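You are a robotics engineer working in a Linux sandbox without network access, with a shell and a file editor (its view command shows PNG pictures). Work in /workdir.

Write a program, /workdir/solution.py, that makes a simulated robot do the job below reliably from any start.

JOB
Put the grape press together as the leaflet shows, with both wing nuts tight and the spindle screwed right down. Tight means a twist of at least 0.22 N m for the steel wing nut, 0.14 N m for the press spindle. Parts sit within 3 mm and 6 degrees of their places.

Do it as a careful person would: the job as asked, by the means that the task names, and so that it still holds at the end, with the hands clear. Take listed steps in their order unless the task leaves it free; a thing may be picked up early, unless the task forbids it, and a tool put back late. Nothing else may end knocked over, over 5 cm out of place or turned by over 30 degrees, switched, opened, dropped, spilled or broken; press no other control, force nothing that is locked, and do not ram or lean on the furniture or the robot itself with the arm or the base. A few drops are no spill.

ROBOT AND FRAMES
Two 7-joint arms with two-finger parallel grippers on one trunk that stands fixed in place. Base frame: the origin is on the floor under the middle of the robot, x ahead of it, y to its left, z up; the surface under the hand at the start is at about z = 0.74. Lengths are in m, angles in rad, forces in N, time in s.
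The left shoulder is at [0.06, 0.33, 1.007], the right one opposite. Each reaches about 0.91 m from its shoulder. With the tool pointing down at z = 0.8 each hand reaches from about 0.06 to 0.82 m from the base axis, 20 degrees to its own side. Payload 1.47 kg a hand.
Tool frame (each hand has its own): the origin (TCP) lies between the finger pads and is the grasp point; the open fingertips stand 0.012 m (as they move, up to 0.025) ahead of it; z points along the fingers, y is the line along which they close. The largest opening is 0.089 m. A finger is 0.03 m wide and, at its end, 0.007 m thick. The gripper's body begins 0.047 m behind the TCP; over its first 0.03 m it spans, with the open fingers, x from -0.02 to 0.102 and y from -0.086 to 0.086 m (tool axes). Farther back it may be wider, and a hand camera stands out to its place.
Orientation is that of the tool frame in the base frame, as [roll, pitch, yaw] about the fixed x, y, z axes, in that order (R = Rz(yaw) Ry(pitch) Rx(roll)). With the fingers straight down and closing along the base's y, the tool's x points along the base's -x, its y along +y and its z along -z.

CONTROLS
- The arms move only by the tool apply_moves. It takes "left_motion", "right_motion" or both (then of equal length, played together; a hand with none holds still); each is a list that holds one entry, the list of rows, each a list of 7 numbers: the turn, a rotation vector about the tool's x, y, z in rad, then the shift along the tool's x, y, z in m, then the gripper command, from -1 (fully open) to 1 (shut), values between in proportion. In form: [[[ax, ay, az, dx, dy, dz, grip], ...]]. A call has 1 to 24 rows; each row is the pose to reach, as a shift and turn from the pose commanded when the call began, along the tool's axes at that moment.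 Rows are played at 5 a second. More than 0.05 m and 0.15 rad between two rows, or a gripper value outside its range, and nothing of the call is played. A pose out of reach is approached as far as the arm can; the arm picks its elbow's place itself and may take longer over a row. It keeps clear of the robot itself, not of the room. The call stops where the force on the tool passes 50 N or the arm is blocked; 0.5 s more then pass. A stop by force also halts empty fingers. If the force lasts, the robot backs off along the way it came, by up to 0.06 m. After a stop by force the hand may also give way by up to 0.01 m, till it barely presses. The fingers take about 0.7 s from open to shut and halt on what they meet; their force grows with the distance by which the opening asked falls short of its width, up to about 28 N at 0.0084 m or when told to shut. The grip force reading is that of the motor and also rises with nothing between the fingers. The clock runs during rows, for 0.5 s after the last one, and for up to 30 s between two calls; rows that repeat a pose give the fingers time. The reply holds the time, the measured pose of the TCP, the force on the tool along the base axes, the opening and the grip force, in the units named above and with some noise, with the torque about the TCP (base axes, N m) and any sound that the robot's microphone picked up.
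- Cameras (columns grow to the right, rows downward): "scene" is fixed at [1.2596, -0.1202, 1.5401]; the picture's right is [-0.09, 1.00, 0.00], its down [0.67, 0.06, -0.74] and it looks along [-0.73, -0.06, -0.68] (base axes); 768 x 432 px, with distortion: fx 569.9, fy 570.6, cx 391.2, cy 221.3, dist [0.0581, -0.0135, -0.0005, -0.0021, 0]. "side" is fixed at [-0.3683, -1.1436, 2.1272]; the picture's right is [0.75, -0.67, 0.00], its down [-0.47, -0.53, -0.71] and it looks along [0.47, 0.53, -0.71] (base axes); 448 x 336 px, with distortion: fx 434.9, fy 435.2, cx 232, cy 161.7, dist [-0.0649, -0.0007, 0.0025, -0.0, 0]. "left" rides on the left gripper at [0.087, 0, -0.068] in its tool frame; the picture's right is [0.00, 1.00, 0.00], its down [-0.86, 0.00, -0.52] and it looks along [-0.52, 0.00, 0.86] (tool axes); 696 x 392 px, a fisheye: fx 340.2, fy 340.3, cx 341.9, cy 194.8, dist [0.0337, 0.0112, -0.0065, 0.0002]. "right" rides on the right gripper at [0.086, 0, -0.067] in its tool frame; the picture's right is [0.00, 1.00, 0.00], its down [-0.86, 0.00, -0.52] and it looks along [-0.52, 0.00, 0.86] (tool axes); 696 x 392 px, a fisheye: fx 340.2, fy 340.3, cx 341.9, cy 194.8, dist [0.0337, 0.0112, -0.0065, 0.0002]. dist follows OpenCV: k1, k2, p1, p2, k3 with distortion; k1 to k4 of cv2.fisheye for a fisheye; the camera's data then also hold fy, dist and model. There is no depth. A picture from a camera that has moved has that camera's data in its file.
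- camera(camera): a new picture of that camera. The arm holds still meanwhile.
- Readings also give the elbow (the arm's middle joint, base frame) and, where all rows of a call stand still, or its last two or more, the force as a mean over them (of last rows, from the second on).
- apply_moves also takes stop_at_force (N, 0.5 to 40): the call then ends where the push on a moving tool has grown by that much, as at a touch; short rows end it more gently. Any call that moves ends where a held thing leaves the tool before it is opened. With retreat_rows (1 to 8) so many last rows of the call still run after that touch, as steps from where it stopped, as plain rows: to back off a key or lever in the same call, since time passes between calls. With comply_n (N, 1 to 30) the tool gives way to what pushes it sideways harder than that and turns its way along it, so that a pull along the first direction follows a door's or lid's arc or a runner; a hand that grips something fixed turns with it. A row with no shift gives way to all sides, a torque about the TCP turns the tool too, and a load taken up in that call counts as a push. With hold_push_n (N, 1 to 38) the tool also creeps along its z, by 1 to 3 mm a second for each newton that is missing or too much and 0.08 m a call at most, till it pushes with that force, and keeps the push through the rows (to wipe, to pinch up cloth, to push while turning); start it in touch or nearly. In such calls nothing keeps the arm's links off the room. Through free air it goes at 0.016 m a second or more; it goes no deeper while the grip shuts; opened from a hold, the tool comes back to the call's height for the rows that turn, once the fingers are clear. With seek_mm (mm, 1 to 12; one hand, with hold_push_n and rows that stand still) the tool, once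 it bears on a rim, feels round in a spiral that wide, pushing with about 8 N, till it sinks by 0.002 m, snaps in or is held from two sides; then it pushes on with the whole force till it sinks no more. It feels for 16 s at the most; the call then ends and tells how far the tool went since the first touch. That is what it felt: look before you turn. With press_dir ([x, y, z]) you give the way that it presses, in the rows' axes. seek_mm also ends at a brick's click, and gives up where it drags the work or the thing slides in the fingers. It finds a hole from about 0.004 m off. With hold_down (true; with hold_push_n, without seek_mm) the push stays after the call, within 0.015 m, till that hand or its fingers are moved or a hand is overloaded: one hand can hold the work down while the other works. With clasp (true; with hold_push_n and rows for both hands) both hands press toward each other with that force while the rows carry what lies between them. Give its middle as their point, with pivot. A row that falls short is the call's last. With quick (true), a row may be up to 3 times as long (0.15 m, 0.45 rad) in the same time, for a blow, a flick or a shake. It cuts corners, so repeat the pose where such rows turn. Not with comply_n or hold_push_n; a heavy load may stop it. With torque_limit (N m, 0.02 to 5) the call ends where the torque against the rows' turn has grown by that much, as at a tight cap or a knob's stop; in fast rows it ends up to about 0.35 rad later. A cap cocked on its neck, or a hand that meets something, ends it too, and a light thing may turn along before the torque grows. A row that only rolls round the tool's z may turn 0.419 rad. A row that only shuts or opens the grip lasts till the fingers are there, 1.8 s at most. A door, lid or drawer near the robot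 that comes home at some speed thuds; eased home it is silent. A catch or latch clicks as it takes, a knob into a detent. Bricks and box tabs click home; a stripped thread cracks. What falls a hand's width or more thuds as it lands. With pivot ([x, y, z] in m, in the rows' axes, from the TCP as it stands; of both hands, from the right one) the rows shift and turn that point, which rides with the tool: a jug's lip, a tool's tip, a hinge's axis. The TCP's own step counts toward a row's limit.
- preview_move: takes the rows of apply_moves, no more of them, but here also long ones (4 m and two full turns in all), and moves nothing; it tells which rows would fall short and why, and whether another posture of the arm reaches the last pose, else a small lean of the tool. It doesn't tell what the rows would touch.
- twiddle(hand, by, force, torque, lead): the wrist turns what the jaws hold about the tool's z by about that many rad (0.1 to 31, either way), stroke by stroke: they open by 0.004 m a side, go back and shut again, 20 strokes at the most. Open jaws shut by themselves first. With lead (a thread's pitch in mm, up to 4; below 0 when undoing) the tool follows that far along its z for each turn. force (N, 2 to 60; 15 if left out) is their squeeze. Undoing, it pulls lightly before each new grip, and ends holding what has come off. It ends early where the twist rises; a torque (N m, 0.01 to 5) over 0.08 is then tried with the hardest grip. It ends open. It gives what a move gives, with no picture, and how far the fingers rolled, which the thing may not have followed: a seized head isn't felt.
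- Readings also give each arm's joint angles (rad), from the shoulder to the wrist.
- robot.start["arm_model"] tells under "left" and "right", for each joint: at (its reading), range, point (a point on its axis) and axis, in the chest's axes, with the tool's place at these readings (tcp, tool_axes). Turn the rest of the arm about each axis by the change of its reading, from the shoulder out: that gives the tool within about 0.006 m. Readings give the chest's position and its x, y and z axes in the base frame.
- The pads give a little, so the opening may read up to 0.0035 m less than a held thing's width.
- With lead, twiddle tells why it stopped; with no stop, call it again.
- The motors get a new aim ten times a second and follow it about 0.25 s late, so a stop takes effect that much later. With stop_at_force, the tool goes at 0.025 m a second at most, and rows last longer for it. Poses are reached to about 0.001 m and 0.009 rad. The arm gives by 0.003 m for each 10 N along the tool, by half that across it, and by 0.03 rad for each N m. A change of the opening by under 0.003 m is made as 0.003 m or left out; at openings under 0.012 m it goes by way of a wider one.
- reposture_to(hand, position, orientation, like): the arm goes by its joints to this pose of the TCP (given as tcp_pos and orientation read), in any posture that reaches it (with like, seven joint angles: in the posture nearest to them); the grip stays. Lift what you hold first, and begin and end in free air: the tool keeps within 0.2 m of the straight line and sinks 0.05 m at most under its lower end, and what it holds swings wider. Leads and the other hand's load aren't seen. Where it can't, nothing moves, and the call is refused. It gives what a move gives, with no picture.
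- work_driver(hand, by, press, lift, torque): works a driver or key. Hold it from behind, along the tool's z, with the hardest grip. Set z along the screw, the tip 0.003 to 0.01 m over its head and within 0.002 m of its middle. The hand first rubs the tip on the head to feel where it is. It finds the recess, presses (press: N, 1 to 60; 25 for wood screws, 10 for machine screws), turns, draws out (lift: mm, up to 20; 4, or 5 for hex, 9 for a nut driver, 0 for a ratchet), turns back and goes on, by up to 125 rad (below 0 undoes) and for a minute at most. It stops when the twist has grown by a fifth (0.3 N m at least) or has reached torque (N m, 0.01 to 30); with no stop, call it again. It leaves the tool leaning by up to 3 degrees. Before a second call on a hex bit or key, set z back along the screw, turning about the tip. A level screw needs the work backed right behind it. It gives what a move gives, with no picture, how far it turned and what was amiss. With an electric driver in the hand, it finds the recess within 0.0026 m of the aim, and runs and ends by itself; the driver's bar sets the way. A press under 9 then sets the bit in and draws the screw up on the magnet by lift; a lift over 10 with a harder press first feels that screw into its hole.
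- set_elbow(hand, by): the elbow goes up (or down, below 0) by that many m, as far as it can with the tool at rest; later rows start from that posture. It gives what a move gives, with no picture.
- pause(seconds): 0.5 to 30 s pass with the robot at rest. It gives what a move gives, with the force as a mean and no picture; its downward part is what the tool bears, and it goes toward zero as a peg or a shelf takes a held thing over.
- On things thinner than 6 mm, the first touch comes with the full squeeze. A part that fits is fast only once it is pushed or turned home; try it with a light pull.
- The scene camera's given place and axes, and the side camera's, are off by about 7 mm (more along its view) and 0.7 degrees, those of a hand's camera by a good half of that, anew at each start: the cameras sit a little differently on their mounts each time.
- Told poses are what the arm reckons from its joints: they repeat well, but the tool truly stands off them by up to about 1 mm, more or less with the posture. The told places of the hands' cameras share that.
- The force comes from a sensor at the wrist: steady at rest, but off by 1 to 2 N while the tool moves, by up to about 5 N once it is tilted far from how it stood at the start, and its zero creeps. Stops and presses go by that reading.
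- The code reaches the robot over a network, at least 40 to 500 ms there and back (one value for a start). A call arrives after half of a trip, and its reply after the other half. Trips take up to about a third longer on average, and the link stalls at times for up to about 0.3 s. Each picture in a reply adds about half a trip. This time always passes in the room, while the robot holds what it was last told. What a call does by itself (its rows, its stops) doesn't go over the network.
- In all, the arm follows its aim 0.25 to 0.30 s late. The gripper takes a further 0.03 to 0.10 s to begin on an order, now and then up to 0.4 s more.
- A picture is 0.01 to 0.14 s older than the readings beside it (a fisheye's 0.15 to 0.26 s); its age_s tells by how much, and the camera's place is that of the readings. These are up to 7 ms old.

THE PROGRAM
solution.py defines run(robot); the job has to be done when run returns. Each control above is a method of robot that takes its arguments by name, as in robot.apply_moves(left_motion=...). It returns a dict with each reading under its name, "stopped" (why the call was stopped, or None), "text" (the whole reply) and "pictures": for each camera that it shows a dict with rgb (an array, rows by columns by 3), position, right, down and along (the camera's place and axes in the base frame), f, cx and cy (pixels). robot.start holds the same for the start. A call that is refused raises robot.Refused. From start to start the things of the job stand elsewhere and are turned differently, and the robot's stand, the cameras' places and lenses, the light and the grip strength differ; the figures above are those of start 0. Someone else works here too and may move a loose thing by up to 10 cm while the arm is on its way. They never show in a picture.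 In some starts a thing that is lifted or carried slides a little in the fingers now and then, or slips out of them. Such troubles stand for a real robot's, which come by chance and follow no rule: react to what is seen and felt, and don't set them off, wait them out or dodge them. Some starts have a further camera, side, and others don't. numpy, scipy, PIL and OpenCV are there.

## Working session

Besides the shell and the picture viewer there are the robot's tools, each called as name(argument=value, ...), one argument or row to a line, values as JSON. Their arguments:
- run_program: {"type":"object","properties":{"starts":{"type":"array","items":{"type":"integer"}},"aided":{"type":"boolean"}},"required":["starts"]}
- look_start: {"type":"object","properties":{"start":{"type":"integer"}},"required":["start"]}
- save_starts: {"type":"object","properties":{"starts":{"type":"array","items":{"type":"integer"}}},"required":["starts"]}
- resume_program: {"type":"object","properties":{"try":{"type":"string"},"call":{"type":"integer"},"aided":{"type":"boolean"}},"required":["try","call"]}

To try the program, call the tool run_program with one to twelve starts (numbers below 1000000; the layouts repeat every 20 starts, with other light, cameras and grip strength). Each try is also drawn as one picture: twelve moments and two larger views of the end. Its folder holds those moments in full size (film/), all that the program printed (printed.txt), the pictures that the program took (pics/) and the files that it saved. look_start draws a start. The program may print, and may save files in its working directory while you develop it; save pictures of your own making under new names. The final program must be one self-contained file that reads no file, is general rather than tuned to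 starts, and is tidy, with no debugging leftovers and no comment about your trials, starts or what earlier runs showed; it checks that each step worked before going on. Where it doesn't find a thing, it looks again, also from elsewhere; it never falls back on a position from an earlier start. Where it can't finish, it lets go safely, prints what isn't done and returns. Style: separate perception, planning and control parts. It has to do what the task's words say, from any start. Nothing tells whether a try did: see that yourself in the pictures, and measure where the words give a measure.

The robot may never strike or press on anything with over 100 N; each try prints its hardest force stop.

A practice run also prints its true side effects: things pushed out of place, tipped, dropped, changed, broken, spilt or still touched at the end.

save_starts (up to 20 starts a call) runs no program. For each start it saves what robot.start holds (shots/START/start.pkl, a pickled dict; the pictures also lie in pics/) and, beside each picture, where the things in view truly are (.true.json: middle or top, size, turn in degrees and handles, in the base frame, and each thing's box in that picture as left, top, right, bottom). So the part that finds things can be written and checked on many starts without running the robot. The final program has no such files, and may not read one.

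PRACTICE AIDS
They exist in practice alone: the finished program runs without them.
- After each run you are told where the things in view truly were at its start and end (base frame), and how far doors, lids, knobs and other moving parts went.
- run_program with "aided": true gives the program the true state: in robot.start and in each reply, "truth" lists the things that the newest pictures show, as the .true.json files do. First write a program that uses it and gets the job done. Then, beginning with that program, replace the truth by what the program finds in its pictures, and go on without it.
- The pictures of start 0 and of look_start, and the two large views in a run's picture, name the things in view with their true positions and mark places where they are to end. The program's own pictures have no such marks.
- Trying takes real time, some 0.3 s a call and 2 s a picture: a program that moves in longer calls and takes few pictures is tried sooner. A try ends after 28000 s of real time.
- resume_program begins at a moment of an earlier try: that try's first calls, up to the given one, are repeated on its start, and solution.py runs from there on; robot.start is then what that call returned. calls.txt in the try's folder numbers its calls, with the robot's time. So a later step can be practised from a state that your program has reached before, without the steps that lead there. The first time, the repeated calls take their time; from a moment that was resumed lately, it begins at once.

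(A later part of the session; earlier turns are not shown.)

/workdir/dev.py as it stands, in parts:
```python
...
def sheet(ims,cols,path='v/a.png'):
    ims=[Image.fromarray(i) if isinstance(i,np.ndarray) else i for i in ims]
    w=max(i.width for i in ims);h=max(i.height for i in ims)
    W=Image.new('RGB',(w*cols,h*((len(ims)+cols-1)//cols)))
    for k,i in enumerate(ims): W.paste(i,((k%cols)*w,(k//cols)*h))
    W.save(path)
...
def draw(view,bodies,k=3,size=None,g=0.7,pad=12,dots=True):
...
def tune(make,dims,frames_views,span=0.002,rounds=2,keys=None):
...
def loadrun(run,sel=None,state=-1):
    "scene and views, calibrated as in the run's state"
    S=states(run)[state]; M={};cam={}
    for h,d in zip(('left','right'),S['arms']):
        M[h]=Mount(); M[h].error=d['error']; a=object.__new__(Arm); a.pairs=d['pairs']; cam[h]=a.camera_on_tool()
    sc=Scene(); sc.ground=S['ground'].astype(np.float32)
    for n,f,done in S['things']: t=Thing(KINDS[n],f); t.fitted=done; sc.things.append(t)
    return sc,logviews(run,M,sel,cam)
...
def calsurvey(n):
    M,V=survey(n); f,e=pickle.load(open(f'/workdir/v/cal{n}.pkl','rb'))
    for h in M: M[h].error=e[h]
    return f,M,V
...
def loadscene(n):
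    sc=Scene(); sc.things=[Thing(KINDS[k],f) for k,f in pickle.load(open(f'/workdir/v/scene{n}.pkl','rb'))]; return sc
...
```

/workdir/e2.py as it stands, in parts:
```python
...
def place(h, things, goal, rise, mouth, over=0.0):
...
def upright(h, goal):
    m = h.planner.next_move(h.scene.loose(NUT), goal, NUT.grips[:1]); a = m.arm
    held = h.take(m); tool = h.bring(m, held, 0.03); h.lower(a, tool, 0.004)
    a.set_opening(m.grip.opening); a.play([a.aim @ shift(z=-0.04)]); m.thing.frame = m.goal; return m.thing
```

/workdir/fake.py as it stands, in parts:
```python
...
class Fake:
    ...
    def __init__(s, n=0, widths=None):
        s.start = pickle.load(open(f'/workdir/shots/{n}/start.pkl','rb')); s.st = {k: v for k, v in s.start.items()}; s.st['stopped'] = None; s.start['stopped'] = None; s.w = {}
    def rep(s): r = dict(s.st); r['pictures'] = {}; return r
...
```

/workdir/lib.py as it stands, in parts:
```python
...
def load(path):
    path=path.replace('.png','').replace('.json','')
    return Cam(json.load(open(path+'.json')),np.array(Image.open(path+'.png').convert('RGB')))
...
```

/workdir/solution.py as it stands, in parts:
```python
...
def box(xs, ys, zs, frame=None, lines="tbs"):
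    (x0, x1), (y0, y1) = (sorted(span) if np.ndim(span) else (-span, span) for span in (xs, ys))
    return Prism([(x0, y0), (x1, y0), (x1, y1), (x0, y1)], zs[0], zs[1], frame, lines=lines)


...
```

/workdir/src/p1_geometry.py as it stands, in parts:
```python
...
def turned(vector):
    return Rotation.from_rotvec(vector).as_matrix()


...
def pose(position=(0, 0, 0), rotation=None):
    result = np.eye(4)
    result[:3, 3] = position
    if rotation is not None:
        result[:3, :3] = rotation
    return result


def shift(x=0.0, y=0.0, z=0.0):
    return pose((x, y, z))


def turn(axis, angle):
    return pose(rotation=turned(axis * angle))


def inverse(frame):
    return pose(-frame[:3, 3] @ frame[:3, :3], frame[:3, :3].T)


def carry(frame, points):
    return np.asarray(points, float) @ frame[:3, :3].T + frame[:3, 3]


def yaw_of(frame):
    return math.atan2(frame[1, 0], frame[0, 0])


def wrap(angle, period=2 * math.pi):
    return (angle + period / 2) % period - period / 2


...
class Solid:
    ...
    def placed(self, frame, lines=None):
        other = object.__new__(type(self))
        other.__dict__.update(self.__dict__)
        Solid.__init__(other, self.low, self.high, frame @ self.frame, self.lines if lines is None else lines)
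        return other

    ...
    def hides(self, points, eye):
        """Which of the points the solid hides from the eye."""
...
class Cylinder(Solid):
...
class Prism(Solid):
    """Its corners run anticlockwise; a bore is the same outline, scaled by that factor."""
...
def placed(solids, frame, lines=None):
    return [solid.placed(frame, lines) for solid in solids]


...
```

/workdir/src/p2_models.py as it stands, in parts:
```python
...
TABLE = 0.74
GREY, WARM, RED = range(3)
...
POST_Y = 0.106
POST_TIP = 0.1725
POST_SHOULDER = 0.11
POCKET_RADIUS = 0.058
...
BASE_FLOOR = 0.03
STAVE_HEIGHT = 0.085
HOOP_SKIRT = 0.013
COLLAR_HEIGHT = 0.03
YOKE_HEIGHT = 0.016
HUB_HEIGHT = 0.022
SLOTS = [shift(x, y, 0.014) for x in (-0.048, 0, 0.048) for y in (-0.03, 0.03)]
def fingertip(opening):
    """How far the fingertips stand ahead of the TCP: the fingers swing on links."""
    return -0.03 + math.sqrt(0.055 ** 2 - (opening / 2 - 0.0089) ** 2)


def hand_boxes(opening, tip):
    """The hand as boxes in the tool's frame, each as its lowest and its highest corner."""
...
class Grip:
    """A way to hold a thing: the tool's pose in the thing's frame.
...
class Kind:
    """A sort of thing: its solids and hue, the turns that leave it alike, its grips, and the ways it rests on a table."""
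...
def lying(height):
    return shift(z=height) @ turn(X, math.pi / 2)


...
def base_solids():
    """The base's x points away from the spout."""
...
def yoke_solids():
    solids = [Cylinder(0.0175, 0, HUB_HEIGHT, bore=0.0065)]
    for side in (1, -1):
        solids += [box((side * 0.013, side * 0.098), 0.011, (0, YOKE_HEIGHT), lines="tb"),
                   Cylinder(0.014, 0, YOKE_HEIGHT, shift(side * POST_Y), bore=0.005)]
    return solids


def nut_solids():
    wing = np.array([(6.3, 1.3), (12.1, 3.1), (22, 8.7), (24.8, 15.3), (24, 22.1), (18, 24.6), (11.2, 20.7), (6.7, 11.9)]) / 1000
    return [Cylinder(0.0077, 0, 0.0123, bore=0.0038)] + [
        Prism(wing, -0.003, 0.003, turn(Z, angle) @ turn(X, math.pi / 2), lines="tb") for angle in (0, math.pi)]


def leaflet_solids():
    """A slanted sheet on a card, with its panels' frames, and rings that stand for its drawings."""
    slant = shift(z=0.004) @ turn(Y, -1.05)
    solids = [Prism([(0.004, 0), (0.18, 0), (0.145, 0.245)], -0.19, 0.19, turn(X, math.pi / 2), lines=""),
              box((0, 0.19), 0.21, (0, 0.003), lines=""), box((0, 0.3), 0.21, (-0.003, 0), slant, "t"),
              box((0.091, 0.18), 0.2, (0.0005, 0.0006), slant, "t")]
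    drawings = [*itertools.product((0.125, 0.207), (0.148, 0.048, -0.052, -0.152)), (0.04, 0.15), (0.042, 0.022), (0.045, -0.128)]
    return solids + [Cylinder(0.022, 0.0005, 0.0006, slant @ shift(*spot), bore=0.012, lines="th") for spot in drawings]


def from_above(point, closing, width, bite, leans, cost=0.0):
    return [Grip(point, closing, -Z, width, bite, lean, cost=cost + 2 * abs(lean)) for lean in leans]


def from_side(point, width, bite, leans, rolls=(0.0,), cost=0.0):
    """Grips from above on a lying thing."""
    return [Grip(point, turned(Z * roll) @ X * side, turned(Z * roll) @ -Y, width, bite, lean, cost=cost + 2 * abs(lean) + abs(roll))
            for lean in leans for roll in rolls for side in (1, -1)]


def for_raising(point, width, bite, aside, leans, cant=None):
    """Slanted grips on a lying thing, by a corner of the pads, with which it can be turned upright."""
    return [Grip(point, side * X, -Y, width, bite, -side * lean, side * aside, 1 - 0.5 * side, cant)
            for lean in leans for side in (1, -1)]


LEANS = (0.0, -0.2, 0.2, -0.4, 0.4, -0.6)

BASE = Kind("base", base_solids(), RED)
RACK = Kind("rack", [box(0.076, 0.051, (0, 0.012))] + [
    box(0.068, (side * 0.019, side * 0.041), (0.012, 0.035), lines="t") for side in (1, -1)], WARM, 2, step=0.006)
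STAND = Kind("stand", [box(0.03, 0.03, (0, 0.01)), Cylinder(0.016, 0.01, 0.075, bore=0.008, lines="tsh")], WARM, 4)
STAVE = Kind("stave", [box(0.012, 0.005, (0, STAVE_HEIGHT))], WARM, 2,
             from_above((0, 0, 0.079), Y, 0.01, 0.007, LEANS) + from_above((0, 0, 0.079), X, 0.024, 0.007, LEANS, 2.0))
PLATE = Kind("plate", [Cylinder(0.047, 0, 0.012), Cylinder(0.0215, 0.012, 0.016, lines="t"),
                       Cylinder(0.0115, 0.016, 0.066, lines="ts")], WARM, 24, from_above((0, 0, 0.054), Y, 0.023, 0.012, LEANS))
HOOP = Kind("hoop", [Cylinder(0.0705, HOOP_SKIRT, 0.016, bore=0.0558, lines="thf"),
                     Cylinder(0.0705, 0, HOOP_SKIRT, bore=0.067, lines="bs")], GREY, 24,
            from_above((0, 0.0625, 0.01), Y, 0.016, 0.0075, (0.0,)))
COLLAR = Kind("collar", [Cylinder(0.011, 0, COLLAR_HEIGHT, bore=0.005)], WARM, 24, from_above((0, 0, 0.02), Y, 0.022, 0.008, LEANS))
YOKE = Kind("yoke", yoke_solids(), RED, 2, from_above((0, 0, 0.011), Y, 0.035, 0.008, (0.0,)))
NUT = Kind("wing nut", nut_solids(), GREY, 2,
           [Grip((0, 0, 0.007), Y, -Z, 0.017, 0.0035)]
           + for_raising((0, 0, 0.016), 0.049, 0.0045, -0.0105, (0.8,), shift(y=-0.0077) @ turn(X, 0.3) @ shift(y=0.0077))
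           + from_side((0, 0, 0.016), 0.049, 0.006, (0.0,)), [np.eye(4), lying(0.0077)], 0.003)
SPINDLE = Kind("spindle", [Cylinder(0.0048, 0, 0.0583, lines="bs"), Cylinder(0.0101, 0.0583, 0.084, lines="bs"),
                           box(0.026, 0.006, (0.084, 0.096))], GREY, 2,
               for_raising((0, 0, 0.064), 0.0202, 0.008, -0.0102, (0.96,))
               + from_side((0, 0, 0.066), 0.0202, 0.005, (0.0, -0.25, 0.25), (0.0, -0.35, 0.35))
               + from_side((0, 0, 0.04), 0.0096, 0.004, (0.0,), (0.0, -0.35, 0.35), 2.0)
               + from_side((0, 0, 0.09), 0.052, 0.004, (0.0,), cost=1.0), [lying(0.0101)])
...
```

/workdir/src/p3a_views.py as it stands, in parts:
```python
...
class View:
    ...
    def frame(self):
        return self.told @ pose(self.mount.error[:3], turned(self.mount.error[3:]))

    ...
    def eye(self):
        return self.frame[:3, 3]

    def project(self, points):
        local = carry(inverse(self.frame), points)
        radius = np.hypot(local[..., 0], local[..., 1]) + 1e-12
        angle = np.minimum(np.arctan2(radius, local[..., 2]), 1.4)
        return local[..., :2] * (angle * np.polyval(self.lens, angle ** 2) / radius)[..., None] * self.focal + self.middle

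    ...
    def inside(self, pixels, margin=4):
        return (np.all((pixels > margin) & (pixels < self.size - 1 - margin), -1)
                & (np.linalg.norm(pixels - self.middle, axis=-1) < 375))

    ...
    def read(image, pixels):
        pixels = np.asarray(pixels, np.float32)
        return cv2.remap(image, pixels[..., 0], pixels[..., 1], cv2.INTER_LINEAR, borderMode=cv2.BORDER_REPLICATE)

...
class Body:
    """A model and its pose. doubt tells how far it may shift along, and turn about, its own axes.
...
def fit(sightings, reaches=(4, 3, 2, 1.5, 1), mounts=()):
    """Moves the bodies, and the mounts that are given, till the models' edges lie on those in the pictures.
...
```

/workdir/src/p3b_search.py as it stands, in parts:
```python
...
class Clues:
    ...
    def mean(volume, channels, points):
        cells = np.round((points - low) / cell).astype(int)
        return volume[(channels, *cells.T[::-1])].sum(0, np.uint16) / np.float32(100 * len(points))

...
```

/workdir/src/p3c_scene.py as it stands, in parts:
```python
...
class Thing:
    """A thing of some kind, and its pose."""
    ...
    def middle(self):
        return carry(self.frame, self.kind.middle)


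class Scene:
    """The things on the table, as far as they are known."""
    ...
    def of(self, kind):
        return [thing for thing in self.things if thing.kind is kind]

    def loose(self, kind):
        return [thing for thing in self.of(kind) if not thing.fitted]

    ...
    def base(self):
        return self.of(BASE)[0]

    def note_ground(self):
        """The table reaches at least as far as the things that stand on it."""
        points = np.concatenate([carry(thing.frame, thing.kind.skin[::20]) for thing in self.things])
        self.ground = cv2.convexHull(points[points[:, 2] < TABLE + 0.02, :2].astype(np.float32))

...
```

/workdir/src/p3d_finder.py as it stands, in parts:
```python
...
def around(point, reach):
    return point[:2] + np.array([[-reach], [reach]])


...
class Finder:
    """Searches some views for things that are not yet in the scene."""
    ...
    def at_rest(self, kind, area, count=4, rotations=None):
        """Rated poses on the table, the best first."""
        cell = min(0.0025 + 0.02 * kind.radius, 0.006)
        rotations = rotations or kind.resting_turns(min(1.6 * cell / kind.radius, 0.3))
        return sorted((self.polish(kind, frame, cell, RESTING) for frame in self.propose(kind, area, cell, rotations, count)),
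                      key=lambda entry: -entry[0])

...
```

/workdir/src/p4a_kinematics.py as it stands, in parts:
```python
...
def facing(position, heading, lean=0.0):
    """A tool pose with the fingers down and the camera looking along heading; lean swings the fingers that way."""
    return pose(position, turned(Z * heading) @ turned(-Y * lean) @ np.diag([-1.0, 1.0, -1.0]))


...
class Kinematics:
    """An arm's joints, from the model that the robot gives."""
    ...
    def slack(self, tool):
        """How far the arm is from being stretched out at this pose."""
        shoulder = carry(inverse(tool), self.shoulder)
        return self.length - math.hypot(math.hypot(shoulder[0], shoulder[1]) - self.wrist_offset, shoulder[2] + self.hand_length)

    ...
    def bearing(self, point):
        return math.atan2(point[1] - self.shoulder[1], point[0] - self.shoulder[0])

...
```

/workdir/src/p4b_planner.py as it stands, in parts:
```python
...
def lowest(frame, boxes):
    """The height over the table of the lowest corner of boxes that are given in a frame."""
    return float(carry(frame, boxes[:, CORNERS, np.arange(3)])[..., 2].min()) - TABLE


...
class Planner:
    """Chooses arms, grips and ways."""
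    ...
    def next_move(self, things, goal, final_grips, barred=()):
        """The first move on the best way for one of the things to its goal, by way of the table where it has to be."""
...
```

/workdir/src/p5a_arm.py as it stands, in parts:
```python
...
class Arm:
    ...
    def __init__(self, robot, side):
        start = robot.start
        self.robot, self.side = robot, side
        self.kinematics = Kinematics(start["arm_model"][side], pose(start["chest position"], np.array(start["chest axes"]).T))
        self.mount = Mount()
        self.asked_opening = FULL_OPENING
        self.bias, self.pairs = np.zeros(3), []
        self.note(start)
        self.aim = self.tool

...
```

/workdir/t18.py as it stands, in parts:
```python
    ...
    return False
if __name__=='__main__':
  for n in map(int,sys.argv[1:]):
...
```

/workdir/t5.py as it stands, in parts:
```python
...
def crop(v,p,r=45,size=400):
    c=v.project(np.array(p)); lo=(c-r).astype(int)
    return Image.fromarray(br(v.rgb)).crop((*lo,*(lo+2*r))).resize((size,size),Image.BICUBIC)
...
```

View /workdir/v/a.png

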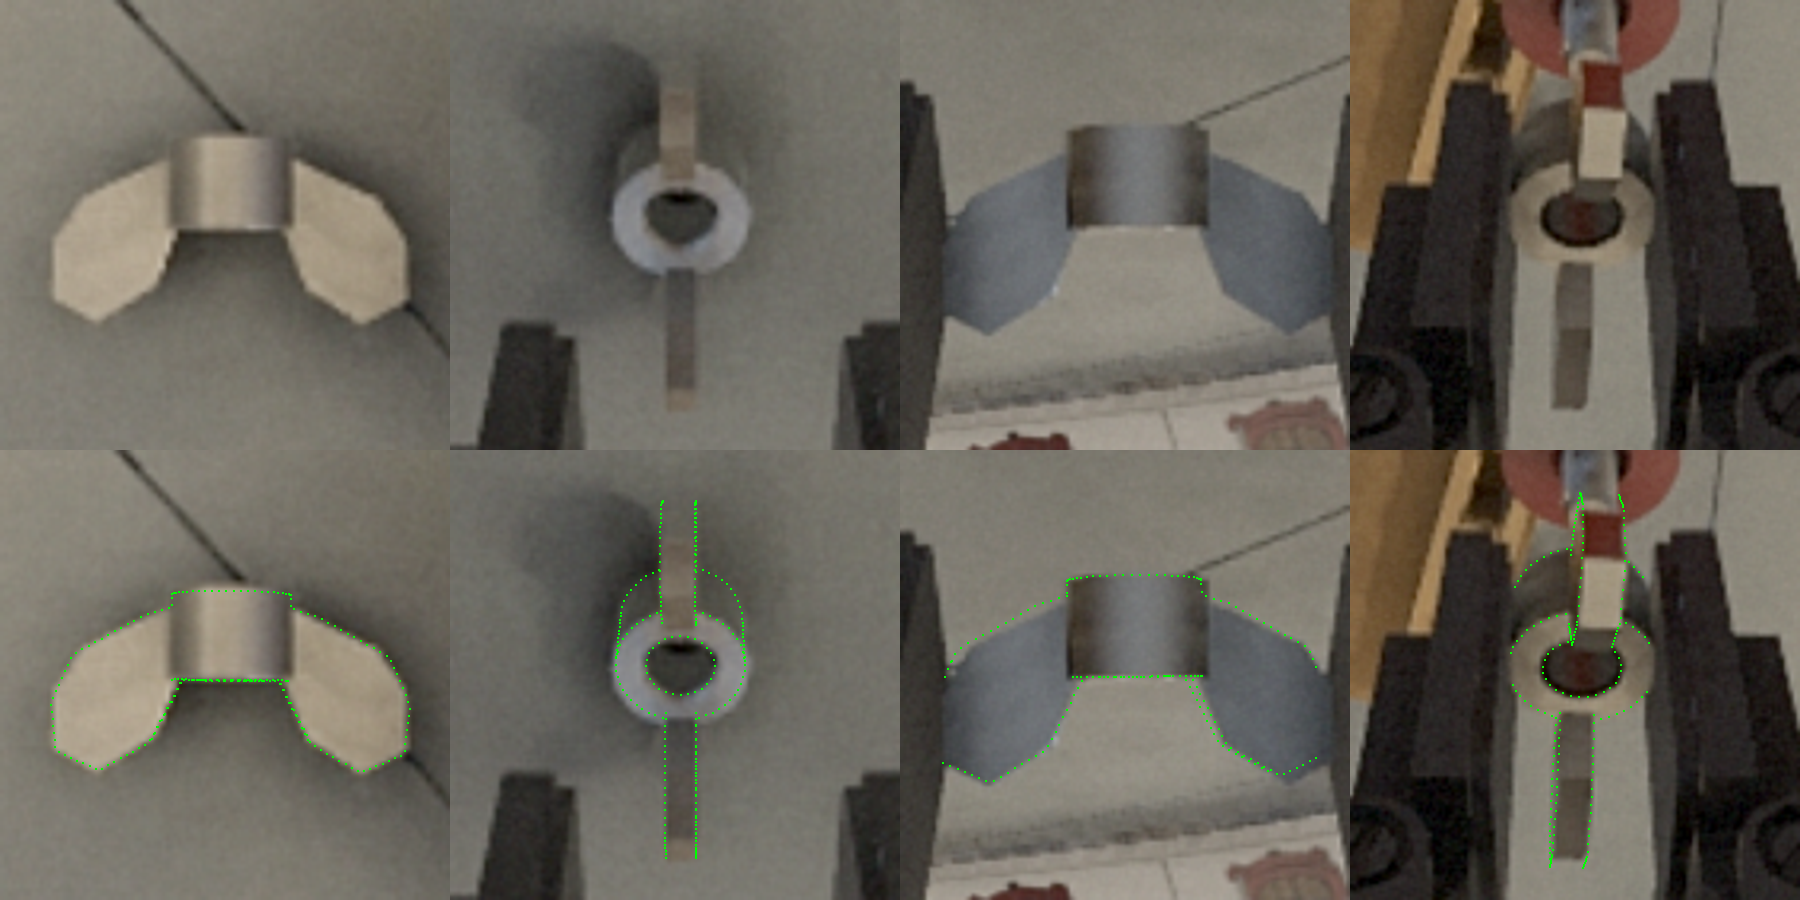

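```bash
cd /workdir; cat > t21.py <<'E'
from dev import *
sc,V=loadrun('runs/021_start0'); by={v.call:v for v in V}
W=[(8, 2.3), (22, 9.5), (24.5, 15.5), (24, 22.5), (18, 25), (11.4, 21), (7.6, 12.5)]
def nut(t=.0018,r=.009,h=.013,bore=.0045,**w):
    wing = np.array([(w['x%d'%i],w['z%d'%i]) for i in range(7)])
    return [Cylinder(r, 0, h, bore=bore)] + [Prism(wing, -t, t, turn(Z, angle) @ turn(X, math.pi / 2), lines="tb") for angle in (0, math.pi)]
d=dict(t=.0018,r=.009,h=.013,bore=.0045,**{a+str(i):p[k]/1000 for i,p in enumerate(W) for k,a in enumerate('xz')})
K=Kind('n',nut(**d),GREY,2,rests=NUT.rests,step=.003)
FV=[]; D=[(.003,.0001,.003,.003,.1,.003),(.003,.003,.0001,0,0,.1),(.003,.003,.003,.1,.1,.1),(.001,.001,.001,.01,.01,.1)]
for (call,how),db in zip(((238,'l'),(251,'u'),(245,NUT.grips[1]),(257,NUT.grips[0])),D):
    v=by[call]
    if how in ('l','u'):
        s2=Scene(); F=Finder(s2,[v]); p=(v.tool@shift(z=0.065))[:3,3]
        s,f=F.at_rest(K,around(p,.03),2)[0]; print(call,s)
    else: f=v.tool@inverse(how.tool)
    b=Body(K.solids,f,db,step=.001); fit([(b,v)],(8,6,4,3,2,1.5)); print(b.support,b.frame[2]); FV.append((b.frame,v))
for it in range(3):
    d=tune(nut,d,FV,.0007,2); print({k:round(1000*x,1) for k,x in d.items()})
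    for i,(f,v) in enumerate(FV):
        b=Body(nut(**d),f,D[i],step=.001); fit([(b,v)],(3,2,1.5)); FV[i]=(b.frame,v); print(round(b.support,2),b.frame[2],end=' ')
ims=[draw(v,[Body(nut(**d),f,np.ones(6),step=.001)],size=350) for f,v in FV]
def spindle(r=.0048,a=.0583,n=.0101,b=.084,top=.097,hx=.026,hy=.0068):
    return [Cylinder(r,0,a,lines='bs'),Cylinder(n,a,b,lines='bs'),box(hx,hy,(b,top))]
e=dict(r=.0048,a=.0583,n=.0101,b=.084,top=.097,hx=.026,hy=.0068); K=Kind('s',spindle(),GREY,2,rests=SPINDLE.rests)
FV=[]; B=sc.base.frame
for call in (369,385,400,465):
    v=by[call]
    if call==369: f=np.array([[.9994,.0098,.0332,.6861],[.0344,-.3891,-.9206,-.5602],[.0039,.9212,-.3892,.7852],[0,0,0,1]]); f[:3,:3]=Rotation.from_matrix(f[:3,:3]).as_matrix(); db=(.001,.001,.001,.02,.02,.02)
    elif call==385: s,f=Finder(Scene(),[v]).at_rest(K,around((v.tool@shift(z=0.05))[:3,3],.06),2)[0]; print(s); db=(.003,.0002,.003,.01,.1,.1)
    else: f=B@shift(z=.119 if call==400 else .108)@turn(Z,yaw_of(v.tool)); db=(.0005,.0005,.003,.003,.003,.1)
    b=Body(K.solids,f,db,step=.001,screens=placed(YOKE.solids,sc.of(YOKE)[0].frame)); fit([(b,v)],(8,6,4,3,2,1.5)); print(b.support,b.frame[2]); FV.append((b.frame,v))
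print(tune(spindle,e,FV[:2],.001,3)); print(tune(spindle,e,FV[2:],.001,3,['top','hx','hy']))
sheet(ims+[draw(v,[Body(spindle(**e),f,np.ones(6),step=.001)],size=350) for f,v in FV],4)
E
python3 t21.py
```

```text
238 0.7389308176100629
0.9585062240663901 [-0.0001  1.     -0.0014  0.749 ]
251 0.5957222222222223
0.9304029304029304 [ 0.   -0.    1.    0.74]
0.8431372549019608 [-0.0092  0.3326  0.943   0.7669]
0.8450704225352113 [ 0.0075 -0.0047  1.      0.9333]
{'t': 2.1, 'r': 8.8, 'h': 12.8, 'bore': 4.9, 'x0': 8.0, 'z0': 2.4, 'x1': 21.7, 'z1': 9.1, 'x2': 24.6, 'z2': 15.1, 'x3': 24.2, 'z3': 22.5, 'x4': 17.9, 'z4': 25.7, 'x5': 10.8, 'z5': 21.2, 'x6': 7.3, 'z6': 12.6}
0.99 [-0.0001  1.     -0.004   0.7489] 0.93 [-0.   -0.    1.    0.74] 0.95 [-0.0003  0.331   0.9436  0.7679] 0.93 [ 0.0104 -0.0061  0.9999  0.9322] {'t': 2.1, 'r': 8.8, 'h': 12.6, 'bore': 4.9, 'x0': 7.8, 'z0': 2.1, 'x1': 21.6, 'z1': 9.2, 'x2': 24.4, 'z2': 15.0, 'x3': 24.0, 'z3': 22.7, 'x4': 18.1, 'z4': 25.7, 'x5': 10.9, 'z5': 21.2, 'x6': 7.3, 'z6': 12.4}
0.99 [-0.0002  1.     -0.006   0.7489] 0.92 [-0.   -0.    1.    0.74] 0.94 [0.0002 0.3302 0.9439 0.7683] 0.95 [ 0.0145 -0.0062  0.9999  0.9317] {'t': 2.0, 'r': 9.0, 'h': 12.5, 'bore': 4.9, 'x0': 8.0, 'z0': 2.0, 'x1': 21.5, 'z1': 9.1, 'x2': 24.4, 'z2': 14.8, 'x3': 23.9, 'z3': 22.6, 'x4': 18.1, 'z4': 25.7, 'x5': 11.1, 'z5': 21.3, 'x6': 7.4, 'z6': 12.6}
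0.98 [-0.0002  1.     -0.0076  0.7489] 0.92 [-0.   -0.    1.    0.74] 0.93 [-0.0019  0.3268  0.9451  0.7684] 0.94 [ 0.018  -0.0055  0.9998  0.9316] 0.8526570048309179 [ 0.0249  0.9322 -0.361   0.7832]
0.4367669172932331
0.7597173144876325 [0.0641 0.9977 0.0239 0.7502]
0.8888888888888888 [0.002  0.0013 1.     0.8549]
0.875 [ 0.0048 -0.0008  1.      0.8413]
{'r': 0.00411, 'a': 0.05809, 'n': 0.00989, 'b': 0.08368, 'top': 0.09719, 'hx': 0.02525, 'hy': 0.00791}
{'r': 0.0048, 'a': 0.0583, 'n': 0.0101, 'b': 0.084, 'top': 0.09681, 'hx': 0.02627, 'hy': 0.00648}
```

View /workdir/v/a.png

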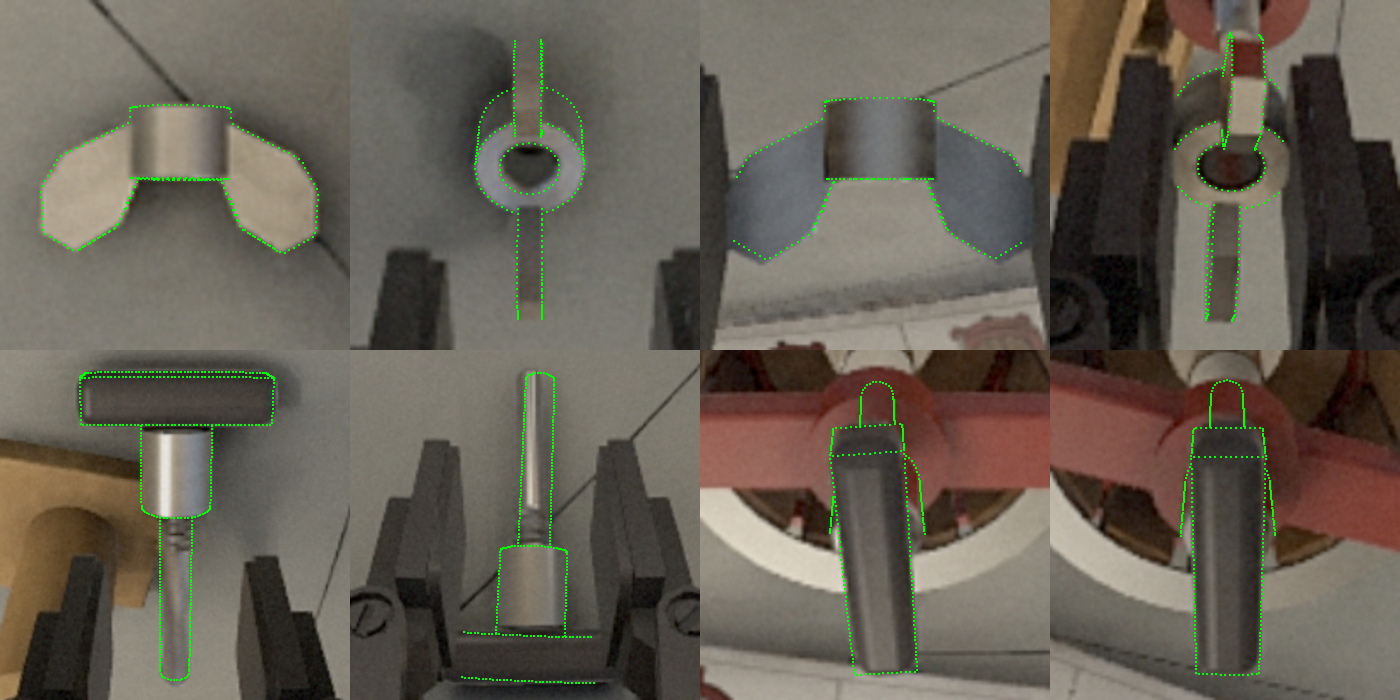

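```bash
cd /workdir; python3 - <<'E'
s=open('src/p2_models.py').read()
a=s.index('def nut_solids'); b=s.index('def leaflet_solids')
s=s[:a]+'''def nut_solids():
    wing = np.array([(8, 2), (21.5, 9.1), (24.4, 14.8), (23.9, 22.6), (18.1, 25.7), (11.1, 21.3), (7.4, 12.6)]) / 1000
    return [Cylinder(0.009, 0, 0.0125, bore=0.0049)] + [
        Prism(wing, -0.002, 0.002, turn(Z, angle) @ turn(X, math.pi / 2), lines="tb") for angle in (0, math.pi)]


'''+s[b:]
a=s.index('def from_above')
s=s[:a]+'''def from_above(point, closing, width, bite, leans, cost=0.0):
    return [Grip(point, closing, -Z, width, bite, lean, cost=cost + 2 * abs(lean)) for lean in leans]


def from_side(point, width, bite, leans, rolls=(0.0,), cost=0.0):
    """Grips from above on a lying thing."""
    return [Grip(point, turned(Z * roll) @ X * side, turned(Z * roll) @ -Y, width, bite, lean, cost=cost + 2 * abs(lean) + abs(roll))
            for lean in leans for roll in rolls for side in (1, -1)]


def for_raising(point, width, bite, aside, lean, closing=X, cant=None):
    """Slanted grips on a lying thing, by a corner of the pads, with which it can be turned upright."""
    return [Grip(point, side * closing, np.cross(closing, Z), width, bite, -side * lean, side * aside, 1 - 0.5 * side, cant) for side in (1, -1)]


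LEANS = (0.0, -0.2, 0.2, -0.4, 0.4, -0.6)
UPRIGHT = np.eye(4)

BASE = Kind("base", base_solids(), RED)
LEAFLET = Kind("leaflet", leaflet_solids(), GREY, step=0.012)
STAND = Kind("stand", [box(0.03, 0.03, (0, 0.01)), Cylinder(0.016, 0.01, 0.075, bore=0.008, lines="tsh")], WARM, 4)
RACK = Kind("rack", [box(0.076, 0.051, (0, 0.012))] + [
    box(0.068, (side * 0.019, side * 0.041), (0.012, 0.035), lines="t") for side in (1, -1)], WARM, 2, step=0.006)

STAVE_GRIPS = from_above((0, 0, 0.079), Y, 0.01, 0.007, LEANS) + from_above((0, 0, 0.079), X, 0.024, 0.007, LEANS, 2.0)
STAVE = Kind("stave", [box(0.012, 0.005, (0, STAVE_HEIGHT))], WARM, 2,
             STAVE_GRIPS + for_raising((0, 0, 0.07), 0.024, 0.002, -0.0125, 0.8) + for_raising((0, 0, 0.07), 0.01, 0.006, -0.009, 0.8, Y)
             + from_side((0, 0, 0.0425), 0.024, 0.0035, (0.0, -0.1), cost=1.0) + from_side((0, 0, 0.068), 0.024, 0.0035, (0.0,), cost=1.5),
             [UPRIGHT, lying(0.005), lying(0.012) @ turn(Z, math.pi / 2)], reversible=True)
FULL_RACK = Kind("rack of staves", RACK.solids + [solid for slot in SLOTS for solid in placed(STAVE.solids, slot)], WARM, 2)

PLATE_GRIPS = from_above((0, 0, 0.054), Y, 0.023, 0.012, LEANS)
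PLATE = Kind("plate", [Cylinder(0.047, 0, 0.012), Cylinder(0.0215, 0.012, 0.016, lines="t"),
                       Cylinder(0.0115, 0.016, 0.066, lines="ts")], WARM, 24, PLATE_GRIPS)

HOOP_GRIPS = from_above((0, 0.0625, 0.01), Y, 0.016, 0.0075, (0.0,))
HOOP = Kind("hoop", [Cylinder(0.0705, HOOP_SKIRT, 0.016, bore=0.0558, lines="thf"),
                     Cylinder(0.0705, 0, HOOP_SKIRT, bore=0.067, lines="bs")], GREY, 24, HOOP_GRIPS)

COLLAR_GRIPS = from_above((0, 0, 0.02), Y, 0.022, 0.008, LEANS)
COLLAR = Kind("collar", [Cylinder(0.011, 0, COLLAR_HEIGHT, bore=0.005)], WARM, 24,
              COLLAR_GRIPS + for_raising((0, 0, 0.018), 0.022, 0.006, -0.009, 0.8) + from_side((0, 0, 0.015), 0.022, 0.006, (0.0,), cost=1.0),
              [UPRIGHT, lying(0.011)], reversible=True)

YOKE_GRIPS = from_above((0, 0, 0.011), Y, 0.035, 0.008, (0.0,))
YOKE = Kind("yoke", yoke_solids(), RED, 2, YOKE_GRIPS)

WING_GRIP = Grip((0, 0, 0.021), Y, -Z, 0.004, 0.003)
NUT = Kind("wing nut", nut_solids(), GREY, 2,
           [WING_GRIP] + from_above((0, 0, 0.018), X, 0.049, 0.004, (0.0, -0.3, 0.3), 1.0)
           + for_raising((0, 0, 0.017), 0.049, 0.0055, -0.0098, 0.8, cant=shift(y=-0.009) @ turn(X, 0.3) @ shift(y=0.009))
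           + from_side((0, 0, 0.017), 0.049, 0.006, (0.0, -0.2, 0.2)), [UPRIGHT, lying(0.009)], 0.003)

HANDLE_GRIP = Grip((0, 0, 0.09), Y, -Z, 0.014, 0.005)
SPINDLE_GRIPS = for_raising((0, 0, 0.064), 0.02, 0.008, -0.0102, 0.96)
SPINDLE = Kind("spindle", [Cylinder(0.0042, 0, 0.058, lines="bs"), Cylinder(0.01, 0.058, 0.084, lines="bs"),
                           box(0.026, 0.007, (0.084, 0.097))], GREY, 2,
               SPINDLE_GRIPS + from_side((0, 0, 0.066), 0.02, 0.005, (0.0, -0.25, 0.25), (0.0, -0.35, 0.35))
               + from_side((0, 0, 0.04), 0.0084, 0.004, (0.0,), (0.0, -0.35, 0.35), 2.0)
               + from_side((0, 0, 0.09), 0.052, 0.004, (0.0,), cost=1.0), [lying(0.01)])


class Seat:
    """A place in the press, as a pose in the base's frame, and how a thing is put there.

    The thing is let go when it is drop over its place. From there, it may touch the press up to mouth higher,
    and it is looked at from rise higher.
    """

    def __init__(self, kind, place, grips, rise, mouth, drop=0.0):
        self.kind, self.place, self.grips, self.rise, self.mouth, self.drop = kind, place, grips, rise, mouth, drop
        self.thing = None


class Thread:
    """How a thing is screwed: by which grip, how far the fingers open to pass it, its pitch, its way down, its last twist."""

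    def __init__(self, grip, opening, pitch, travel, twist):
        self.grip, self.opening, self.pitch, self.travel, self.twist = grip, opening, pitch, travel, twist


NUT_THREAD = Thread(WING_GRIP, 0.06, 0.00125, 0.008, 0.32)
SPINDLE_THREAD = Thread(HANDLE_GRIP, 0.064, 0.0025, 0.011, 0.21)


def leaflet_steps():
    """The seats of each step; those of one step may be filled in any order. The first six pockets lie away from the spout."""
    pockets = [Seat(STAVE, turn(Z, angle) @ shift(POCKET_RADIUS, 0, BASE_FLOOR) @ turn(Z, math.pi / 2), STAVE_GRIPS, 0.1, 0.019)
               for angle in np.radians(np.arange(-75, 285, 30))]
    posts = [shift(y=side * POST_Y) for side in (1, -1)]
    yoke = POST_SHOULDER + COLLAR_HEIGHT
    return [[Seat(PLATE, shift(z=BASE_FLOOR), PLATE_GRIPS, 0.04, 0.019)], pockets[:6], pockets[6:],
            [Seat(HOOP, shift(z=BASE_FLOOR + STAVE_HEIGHT - HOOP_SKIRT), HOOP_GRIPS, 0.03, 0.006, 0.011)],
            [Seat(COLLAR, post @ shift(z=POST_SHOULDER), COLLAR_GRIPS, 0.078, POST_TIP - POST_SHOULDER) for post in posts],
            [Seat(YOKE, shift(z=yoke) @ turn(Z, math.pi / 2), YOKE_GRIPS, 0.048, POST_TIP - yoke)],
            [Seat(NUT, post @ shift(z=yoke + YOKE_HEIGHT), [WING_GRIP], 0.028, 0.0085, NUT_THREAD.travel) for post in posts],
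            [Seat(SPINDLE, shift(z=yoke + HUB_HEIGHT - 0.058), SPINDLE_GRIPS, 0.05, 0.04, 0.021)]]
'''
open('src/p2_models.py','w').write(s)
E
cat > t22.py <<'E'
from dev import *
for k in (STAVE,COLLAR,NUT,SPINDLE):
    for r in k.rests:
        out=[]
        for i,g in enumerate(k.grips):
            best=None
            for like in k.turns:
                T=shift(z=TABLE)@r@like@(g.cant if r[2,2]>.9 else np.eye(4))@g.tool
                if best is None or T[2,2]<best[2,2]-1e-6: best=T
            b=hand_boxes(g.opening,fingertip(g.width))
            if best[2,2]<-.5: out.append('%d:%.1f/%.0f'%(i,1000*lowest(best,b[:8]),1000*lowest(best,b[8:])))
        print(k.name,r[2,:3].round(),' '.join(out))
E
python3 t22.py
```

```text
stave [0. 0. 1.] 0:72.0/144 1:69.2/139 2:69.2/133 3:66.7/131 4:66.7/107 5:64.8/121 6:72.0/144 7:69.2/139 8:69.2/133 9:66.7/131 10:66.7/107 11:64.8/121 12:49.4/43 13:49.4/98 14:49.0/42 15:49.0/97
stave [0. 1. 0.] 11:-11.3/-43 12:1.8/48 13:1.8/-9 16:1.5/73 17:1.5/73 18:0.0/71 19:0.0/71 20:1.5/73 21:1.5/73
stave [1. 0. 0.] 5:-4.3/-36 14:3.5/50 15:3.5/-7
collar [0. 0. 1.] 0:12.0/84 1:9.2/79 2:9.2/73 3:6.8/71 4:6.8/47 5:4.9/61 6:-3.0/-10 7:-3.0/45
collar [0. 1. 0.] 5:-5.9/-38 6:2.5/49 7:2.5/-8 8:5.0/77 9:5.0/77
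wing nut [0. 0. 1.] 0:18.0/90 1:14.0/84 2:9.7/75 3:9.7/60 4:2.7/32 5:2.7/63
wing nut [0. 1. 0.] 4:1.4/46 5:1.4/-10 6:3.0/73 7:3.0/73 8:0.1/67 9:0.1/67 10:0.1/62 11:0.1/62
spindle [0. 1. 0.] 0:1.5/31 1:1.5/-29 2:5.0/77 3:5.0/77 4:-2.1/55 5:-2.1/55 6:-2.1/55 7:-2.1/55 8:1.4/70 9:1.4/70 10:-5.4/48 11:-5.4/48 12:-5.4/48 13:-5.4/48 14:1.4/60 15:1.4/60 16:-5.4/48 17:-5.4/48 18:-5.4/48 19:-5.4/48 20:6.0/78 21:6.0/78 22:0.9/56 23:0.9/56 24:0.9/56 25:0.9/56 26:6.0/75 27:6.0/75
```

```bash
cd /workdir; python3 - <<'E'
s=open('src/p2_models.py').read()
s=s.replace("from_side((0, 0, 0.0425), 0.024, 0.0035, (0.0, -0.1), cost=1.0)","from_side((0, 0, 0.0425), 0.024, 0.0035, (0.0,), cost=1.0)")
s=s.replace("for_raising((0, 0, 0.018), 0.022, 0.006, -0.009, 0.8)","for_raising((0, 0, 0.0235), 0.022, 0.006, -0.009, 0.8)")
s=s.replace("from_side((0, 0, 0.017), 0.049, 0.006, (0.0, -0.2, 0.2))","from_side((0, 0, 0.017), 0.049, 0.005, (0.0, -0.2, 0.2))")
open('src/p2_models.py','w').write(s)
E
cat > t23.py <<'E'
from dev import *
class A: pass
def arms_of(n):
    st=pickle.load(open(f'shots/{n}/start.pkl','rb')); out=[]
    for side in ('left','right'):
        a=A(); a.side=side; a.kinematics=Kinematics(st['arm_model'][side],pose(st['chest position'],np.array(st['chest axes']).T)); out.append(a)
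    return out
if __name__=='__main__':
  for n in map(int,sys.argv[1:]):
    sc=loadscene(n); t0=time.time()
    for r in sc.of(FULL_RACK): r.kind=RACK; sc.things+=[Thing(STAVE,r.frame@s) for s in SLOTS]
    sc.note_ground(); arms=arms_of(n); P=Planner(arms,sc); B=sc.base.frame; out=[]
    for step in leaflet_steps():
        step.sort(key=lambda s:max(a.kinematics.slack(facing((B@s.place)[:3,3],0)) for a in arms))
        for seat in step:
            w=''
            for i in range(4):
                m=P.next_move(sc.loose(seat.kind),B@shift(z=seat.drop)@seat.place,seat.grips)
                if m is None: w+='NONE'; break
                w+='%s%d'%(m.arm.side[0],seat.kind.grips.index(m.grip))+('(%.0f)'%m.cost if m.cost>3.5 else '')+('' if m.final else '>'); m.thing.frame=m.goal
                if m.final: m.thing.fitted=True; m.thing.frame=B@seat.place; break
            out.append(w)
        out.append('|')
    print(n,' '.join(out),'%.0fs'%(time.time()-t0),flush=True)
E
timeout 570 python3 t23.py 0 1 2 3 4 5 > /tmp/a.txt & timeout 570 python3 t23.py 6 7 8 9 10 11 > /tmp/b.txt; wait; cat /tmp/a.txt /tmp/b.txt
```

```text
0 l1 | r0 r0 r0 r0 r2 r2 | r1 r1 r0 r0 r0 r0 | r0 | r0 r1 | r0 | r7(10)>l4(6)>r0 r6(11)>r4(6)>r0 | r9(9)>r0 | 16s
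1 l1 | r7 r1 r1 r0 r0 r0 | r1 r0 r1 r0 l1 l1 | l0 | r1 r1 | r0 | NONE r2(7)>r0 | r2(6)>r0 | 11s
2 r1 | r0 r0 r0 r0 r2 r2 | r1 r1 r0 r0 r0 r0 | r0 | r0 r2 | r0 | r6(10)>l4(6)>r0 r6(10)>l4(6)>r0 | NONE | 15s
3 r0 | r0 r0 r0 r2 r0 r2 | r1 r0 r1 r0 r0 r0 | l0 | r0 r0 | NONE | r7(10)>r4(6)>r0 r6(10)>r4(6)>r0 | r3(7)>r0 | 16s
4 r1 | r0 r0 r0 r0 r2 r2 | r1 r1 r0 r0 r0 r0 | l0(6)>r0 | r0 r0 | r0 | r2(6)>r0 r2(8)>r0 | r3(6)>r0 | 13s
5 l3 | r0 r0 r0 r0 r0 r2 | r1 r0 l1 r0 r0 r0 | l0 | r0 r1 | r0 | r7(10)>r4(6)>l0 r6(11)>r4(6)>r0 | r14(7)>l0 | 15s
6 l0 | l0 l0 r0 r2 r0 r2 | r1 r0 r1 r0 r0 r0 | l0 | r0 r0 | l0 | r7(11)>r4(6)>r0 r6(11)>l4(6)>r0 | r26(8)>l0 | 17s
7 l0 | r1 l1 r0 l0 r0 l0 | r1 r1 l0 r0 r0 r0 | l0 | r0 r1 | r0 | r6(10)>r4(6)>r0 r7(11)>r4(6)>l0 | r2(7)>r0 | 16s
8 l0 | l0 l0 r0 r2 r0 r2 | r1 r0 l1 r0 r0 r0 | l0 | r0 r0 | l0 | r6(10)>r4(6)>r0 r6(10)>r4(6)>r0 | r2(6)>r0 | 19s
9 l0 | l0 l0 r0 l2 r0 r2 | r1 r0 r1 r0 r2 r4 | l0 | r0 r0 | l0 | r7(10)>r4(6)>r0 r6(10)>r4(6)>r0 | r3(6)>r0 | 18s
10 l1 | r0 r0 r0 r2 r0 r2 | r1 r0 r1 r0 r0 r0 | r0 | r0 r0 | r0 | r6(10)>l4(5)>r0 NONE | r3(7)>r0 | 15s
11 r1 | r0 r0 r0 r0 r2 r2 | r1 r1 r0 r0 r0 r0 | r0 | r0 r0 | NONE | r7(10)>r4(5)>r0 r6(10)>r4(5)>r0 | r2(7)>r0 | 13s
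```

```bash
cd /workdir; sed -n 17,22p runs/021*/notes.txt | cut -c1-120; cat > t24.py <<'E'
from t23 import *
ims=[]
for n,kind in ((1,NUT),(10,NUT),(2,SPINDLE),(3,YOKE),(11,YOKE)):
    f,M,V=calsurvey(n); sc=loadscene(n); t=max(sc.of(kind),key=lambda t:t.frame[0,3]); arms=arms_of(n)
    pts=carry(t.frame,kind.core); vs=sorted([v for v in V if v.inside(v.project(pts),30).all() and not any(s.hides(pts,v.eye).any() for s in v.screens)],key=lambda v:np.linalg.norm((v.eye-pts.mean(0))[:2]))
    for v in vs[:2]:
        c=v.project(t.middle); h=60 if kind is not YOKE else 110; ims.append(Image.fromarray(br(v.rgb)).crop((*(c-h).astype(int),*(c+h).astype(int))).resize((300,300),Image.BICUBIC))
    k=arms[1].kinematics; print(n,kind.name,t.middle,'dist',np.linalg.norm((t.middle-k.shoulder)[:2]),'slack',k.slack(facing((*t.middle[:2],.768),0)),'yaw rel',wrap(yaw_of(t.frame)-k.bearing(t.middle),math.pi),k.length,k.hand_length)
sheet([ims[i] for i in (0,2,4,6,8,1,3,5,7,9)],5)
E
python3 t24.py
```

```text
take yoke right moved [0.678 0.366 0.295] support 0.84
  width 0.0340 force [ 0.12 -0.06  0.1 ]
  lifted 0.0340 force [ 0.3 -0.2 -5.8] [0.02 0.05 0.01]
  in hand [-0.306  0.063  0.413] [-0.002  0.004  0.002] support 0.86 446
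  base moved [ 0.004 -0.329 -0.075] support 0.80
  lowered [0.954 0.028 1.096] [ 0.2 -0.3 -4.2] None
1 wing nut [ 0.8115 -0.3679  0.7477] dist 0.752519778573972 slack -0.027803061873264534 yaw rel 0.2789825225135585 0.6487626544753933 0.24681786000071448
10 wing nut [ 0.8147 -0.4706  0.7477] dist 0.7676553205620673 slack -0.04293462990030006 yaw rel 1.1631820469470648 0.6488462589255384 0.24673903999756175
2 spindle [ 0.6049 -0.5536  0.7518] dist 0.5889972541470048 slack 0.1357613501348487 yaw rel 0.9041072922631859 0.6487857679187552 0.24682737000109478
3 yoke [ 0.3659 -0.1986  0.751 ] dist 0.3329584618053617 slack 0.3916332565711367 yaw rel 1.1801189669074734 0.6487818783495429 0.24680826000033051
11 yoke [ 0.4715 -0.212   0.751 ] dist 0.42825254208575797 slack 0.296370502750279 yaw rel 1.318636730122745 0.6487624456815251 0.2467303200052129Traceback (most recent call last):
  File "/workdir/t24.py", line 9, in <module>
    sheet([ims[i] for i in (0,2,4,6,8,1,3,5,7,9)],5)
           ~~~^^^
IndexError: list index out of range
```

View /workdir/v/a.png

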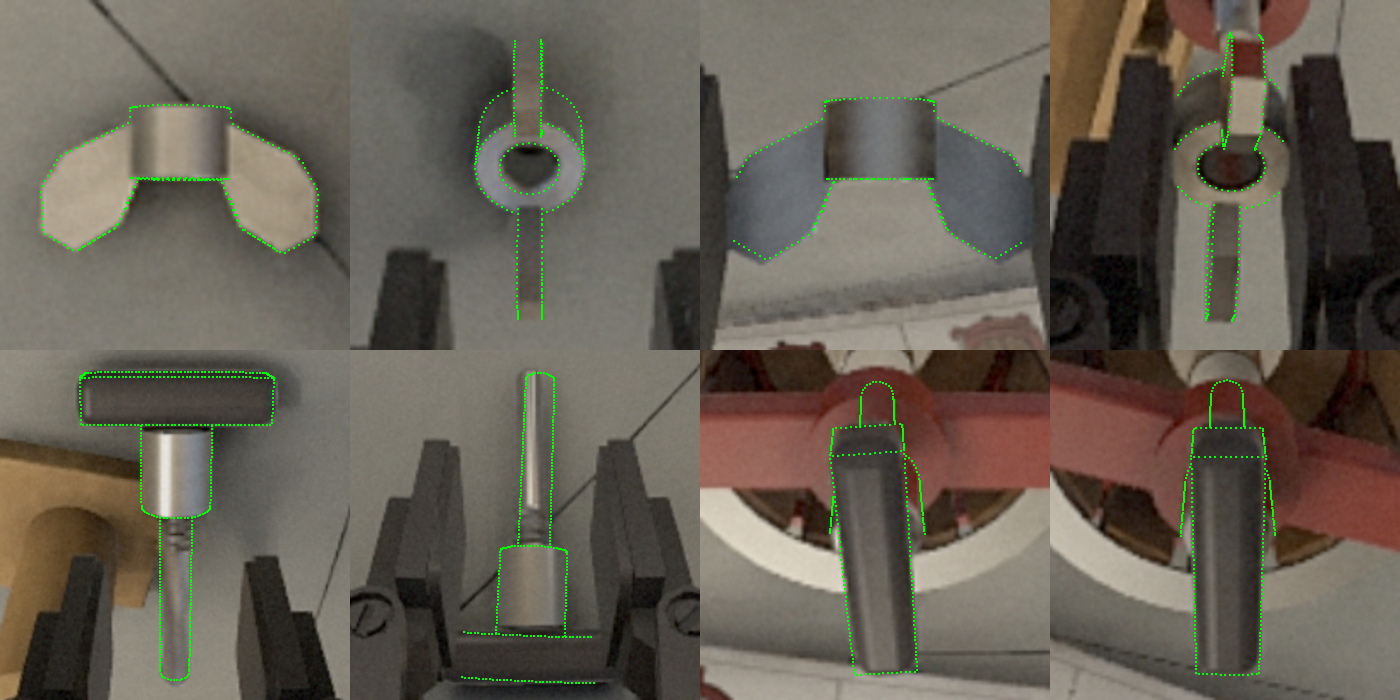

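```bash
cd /workdir; sed -i 's/v.inside(v.project(pts),30).all() and not any(s.hides(pts,v.eye).any() for s in v.screens)/v.inside(v.project(t.middle),50) and not any(s.hides(t.middle[None],v.eye).any() for s in v.screens)/' t24.py; python3 t24.py >/dev/null
```

```text
(no output)
```

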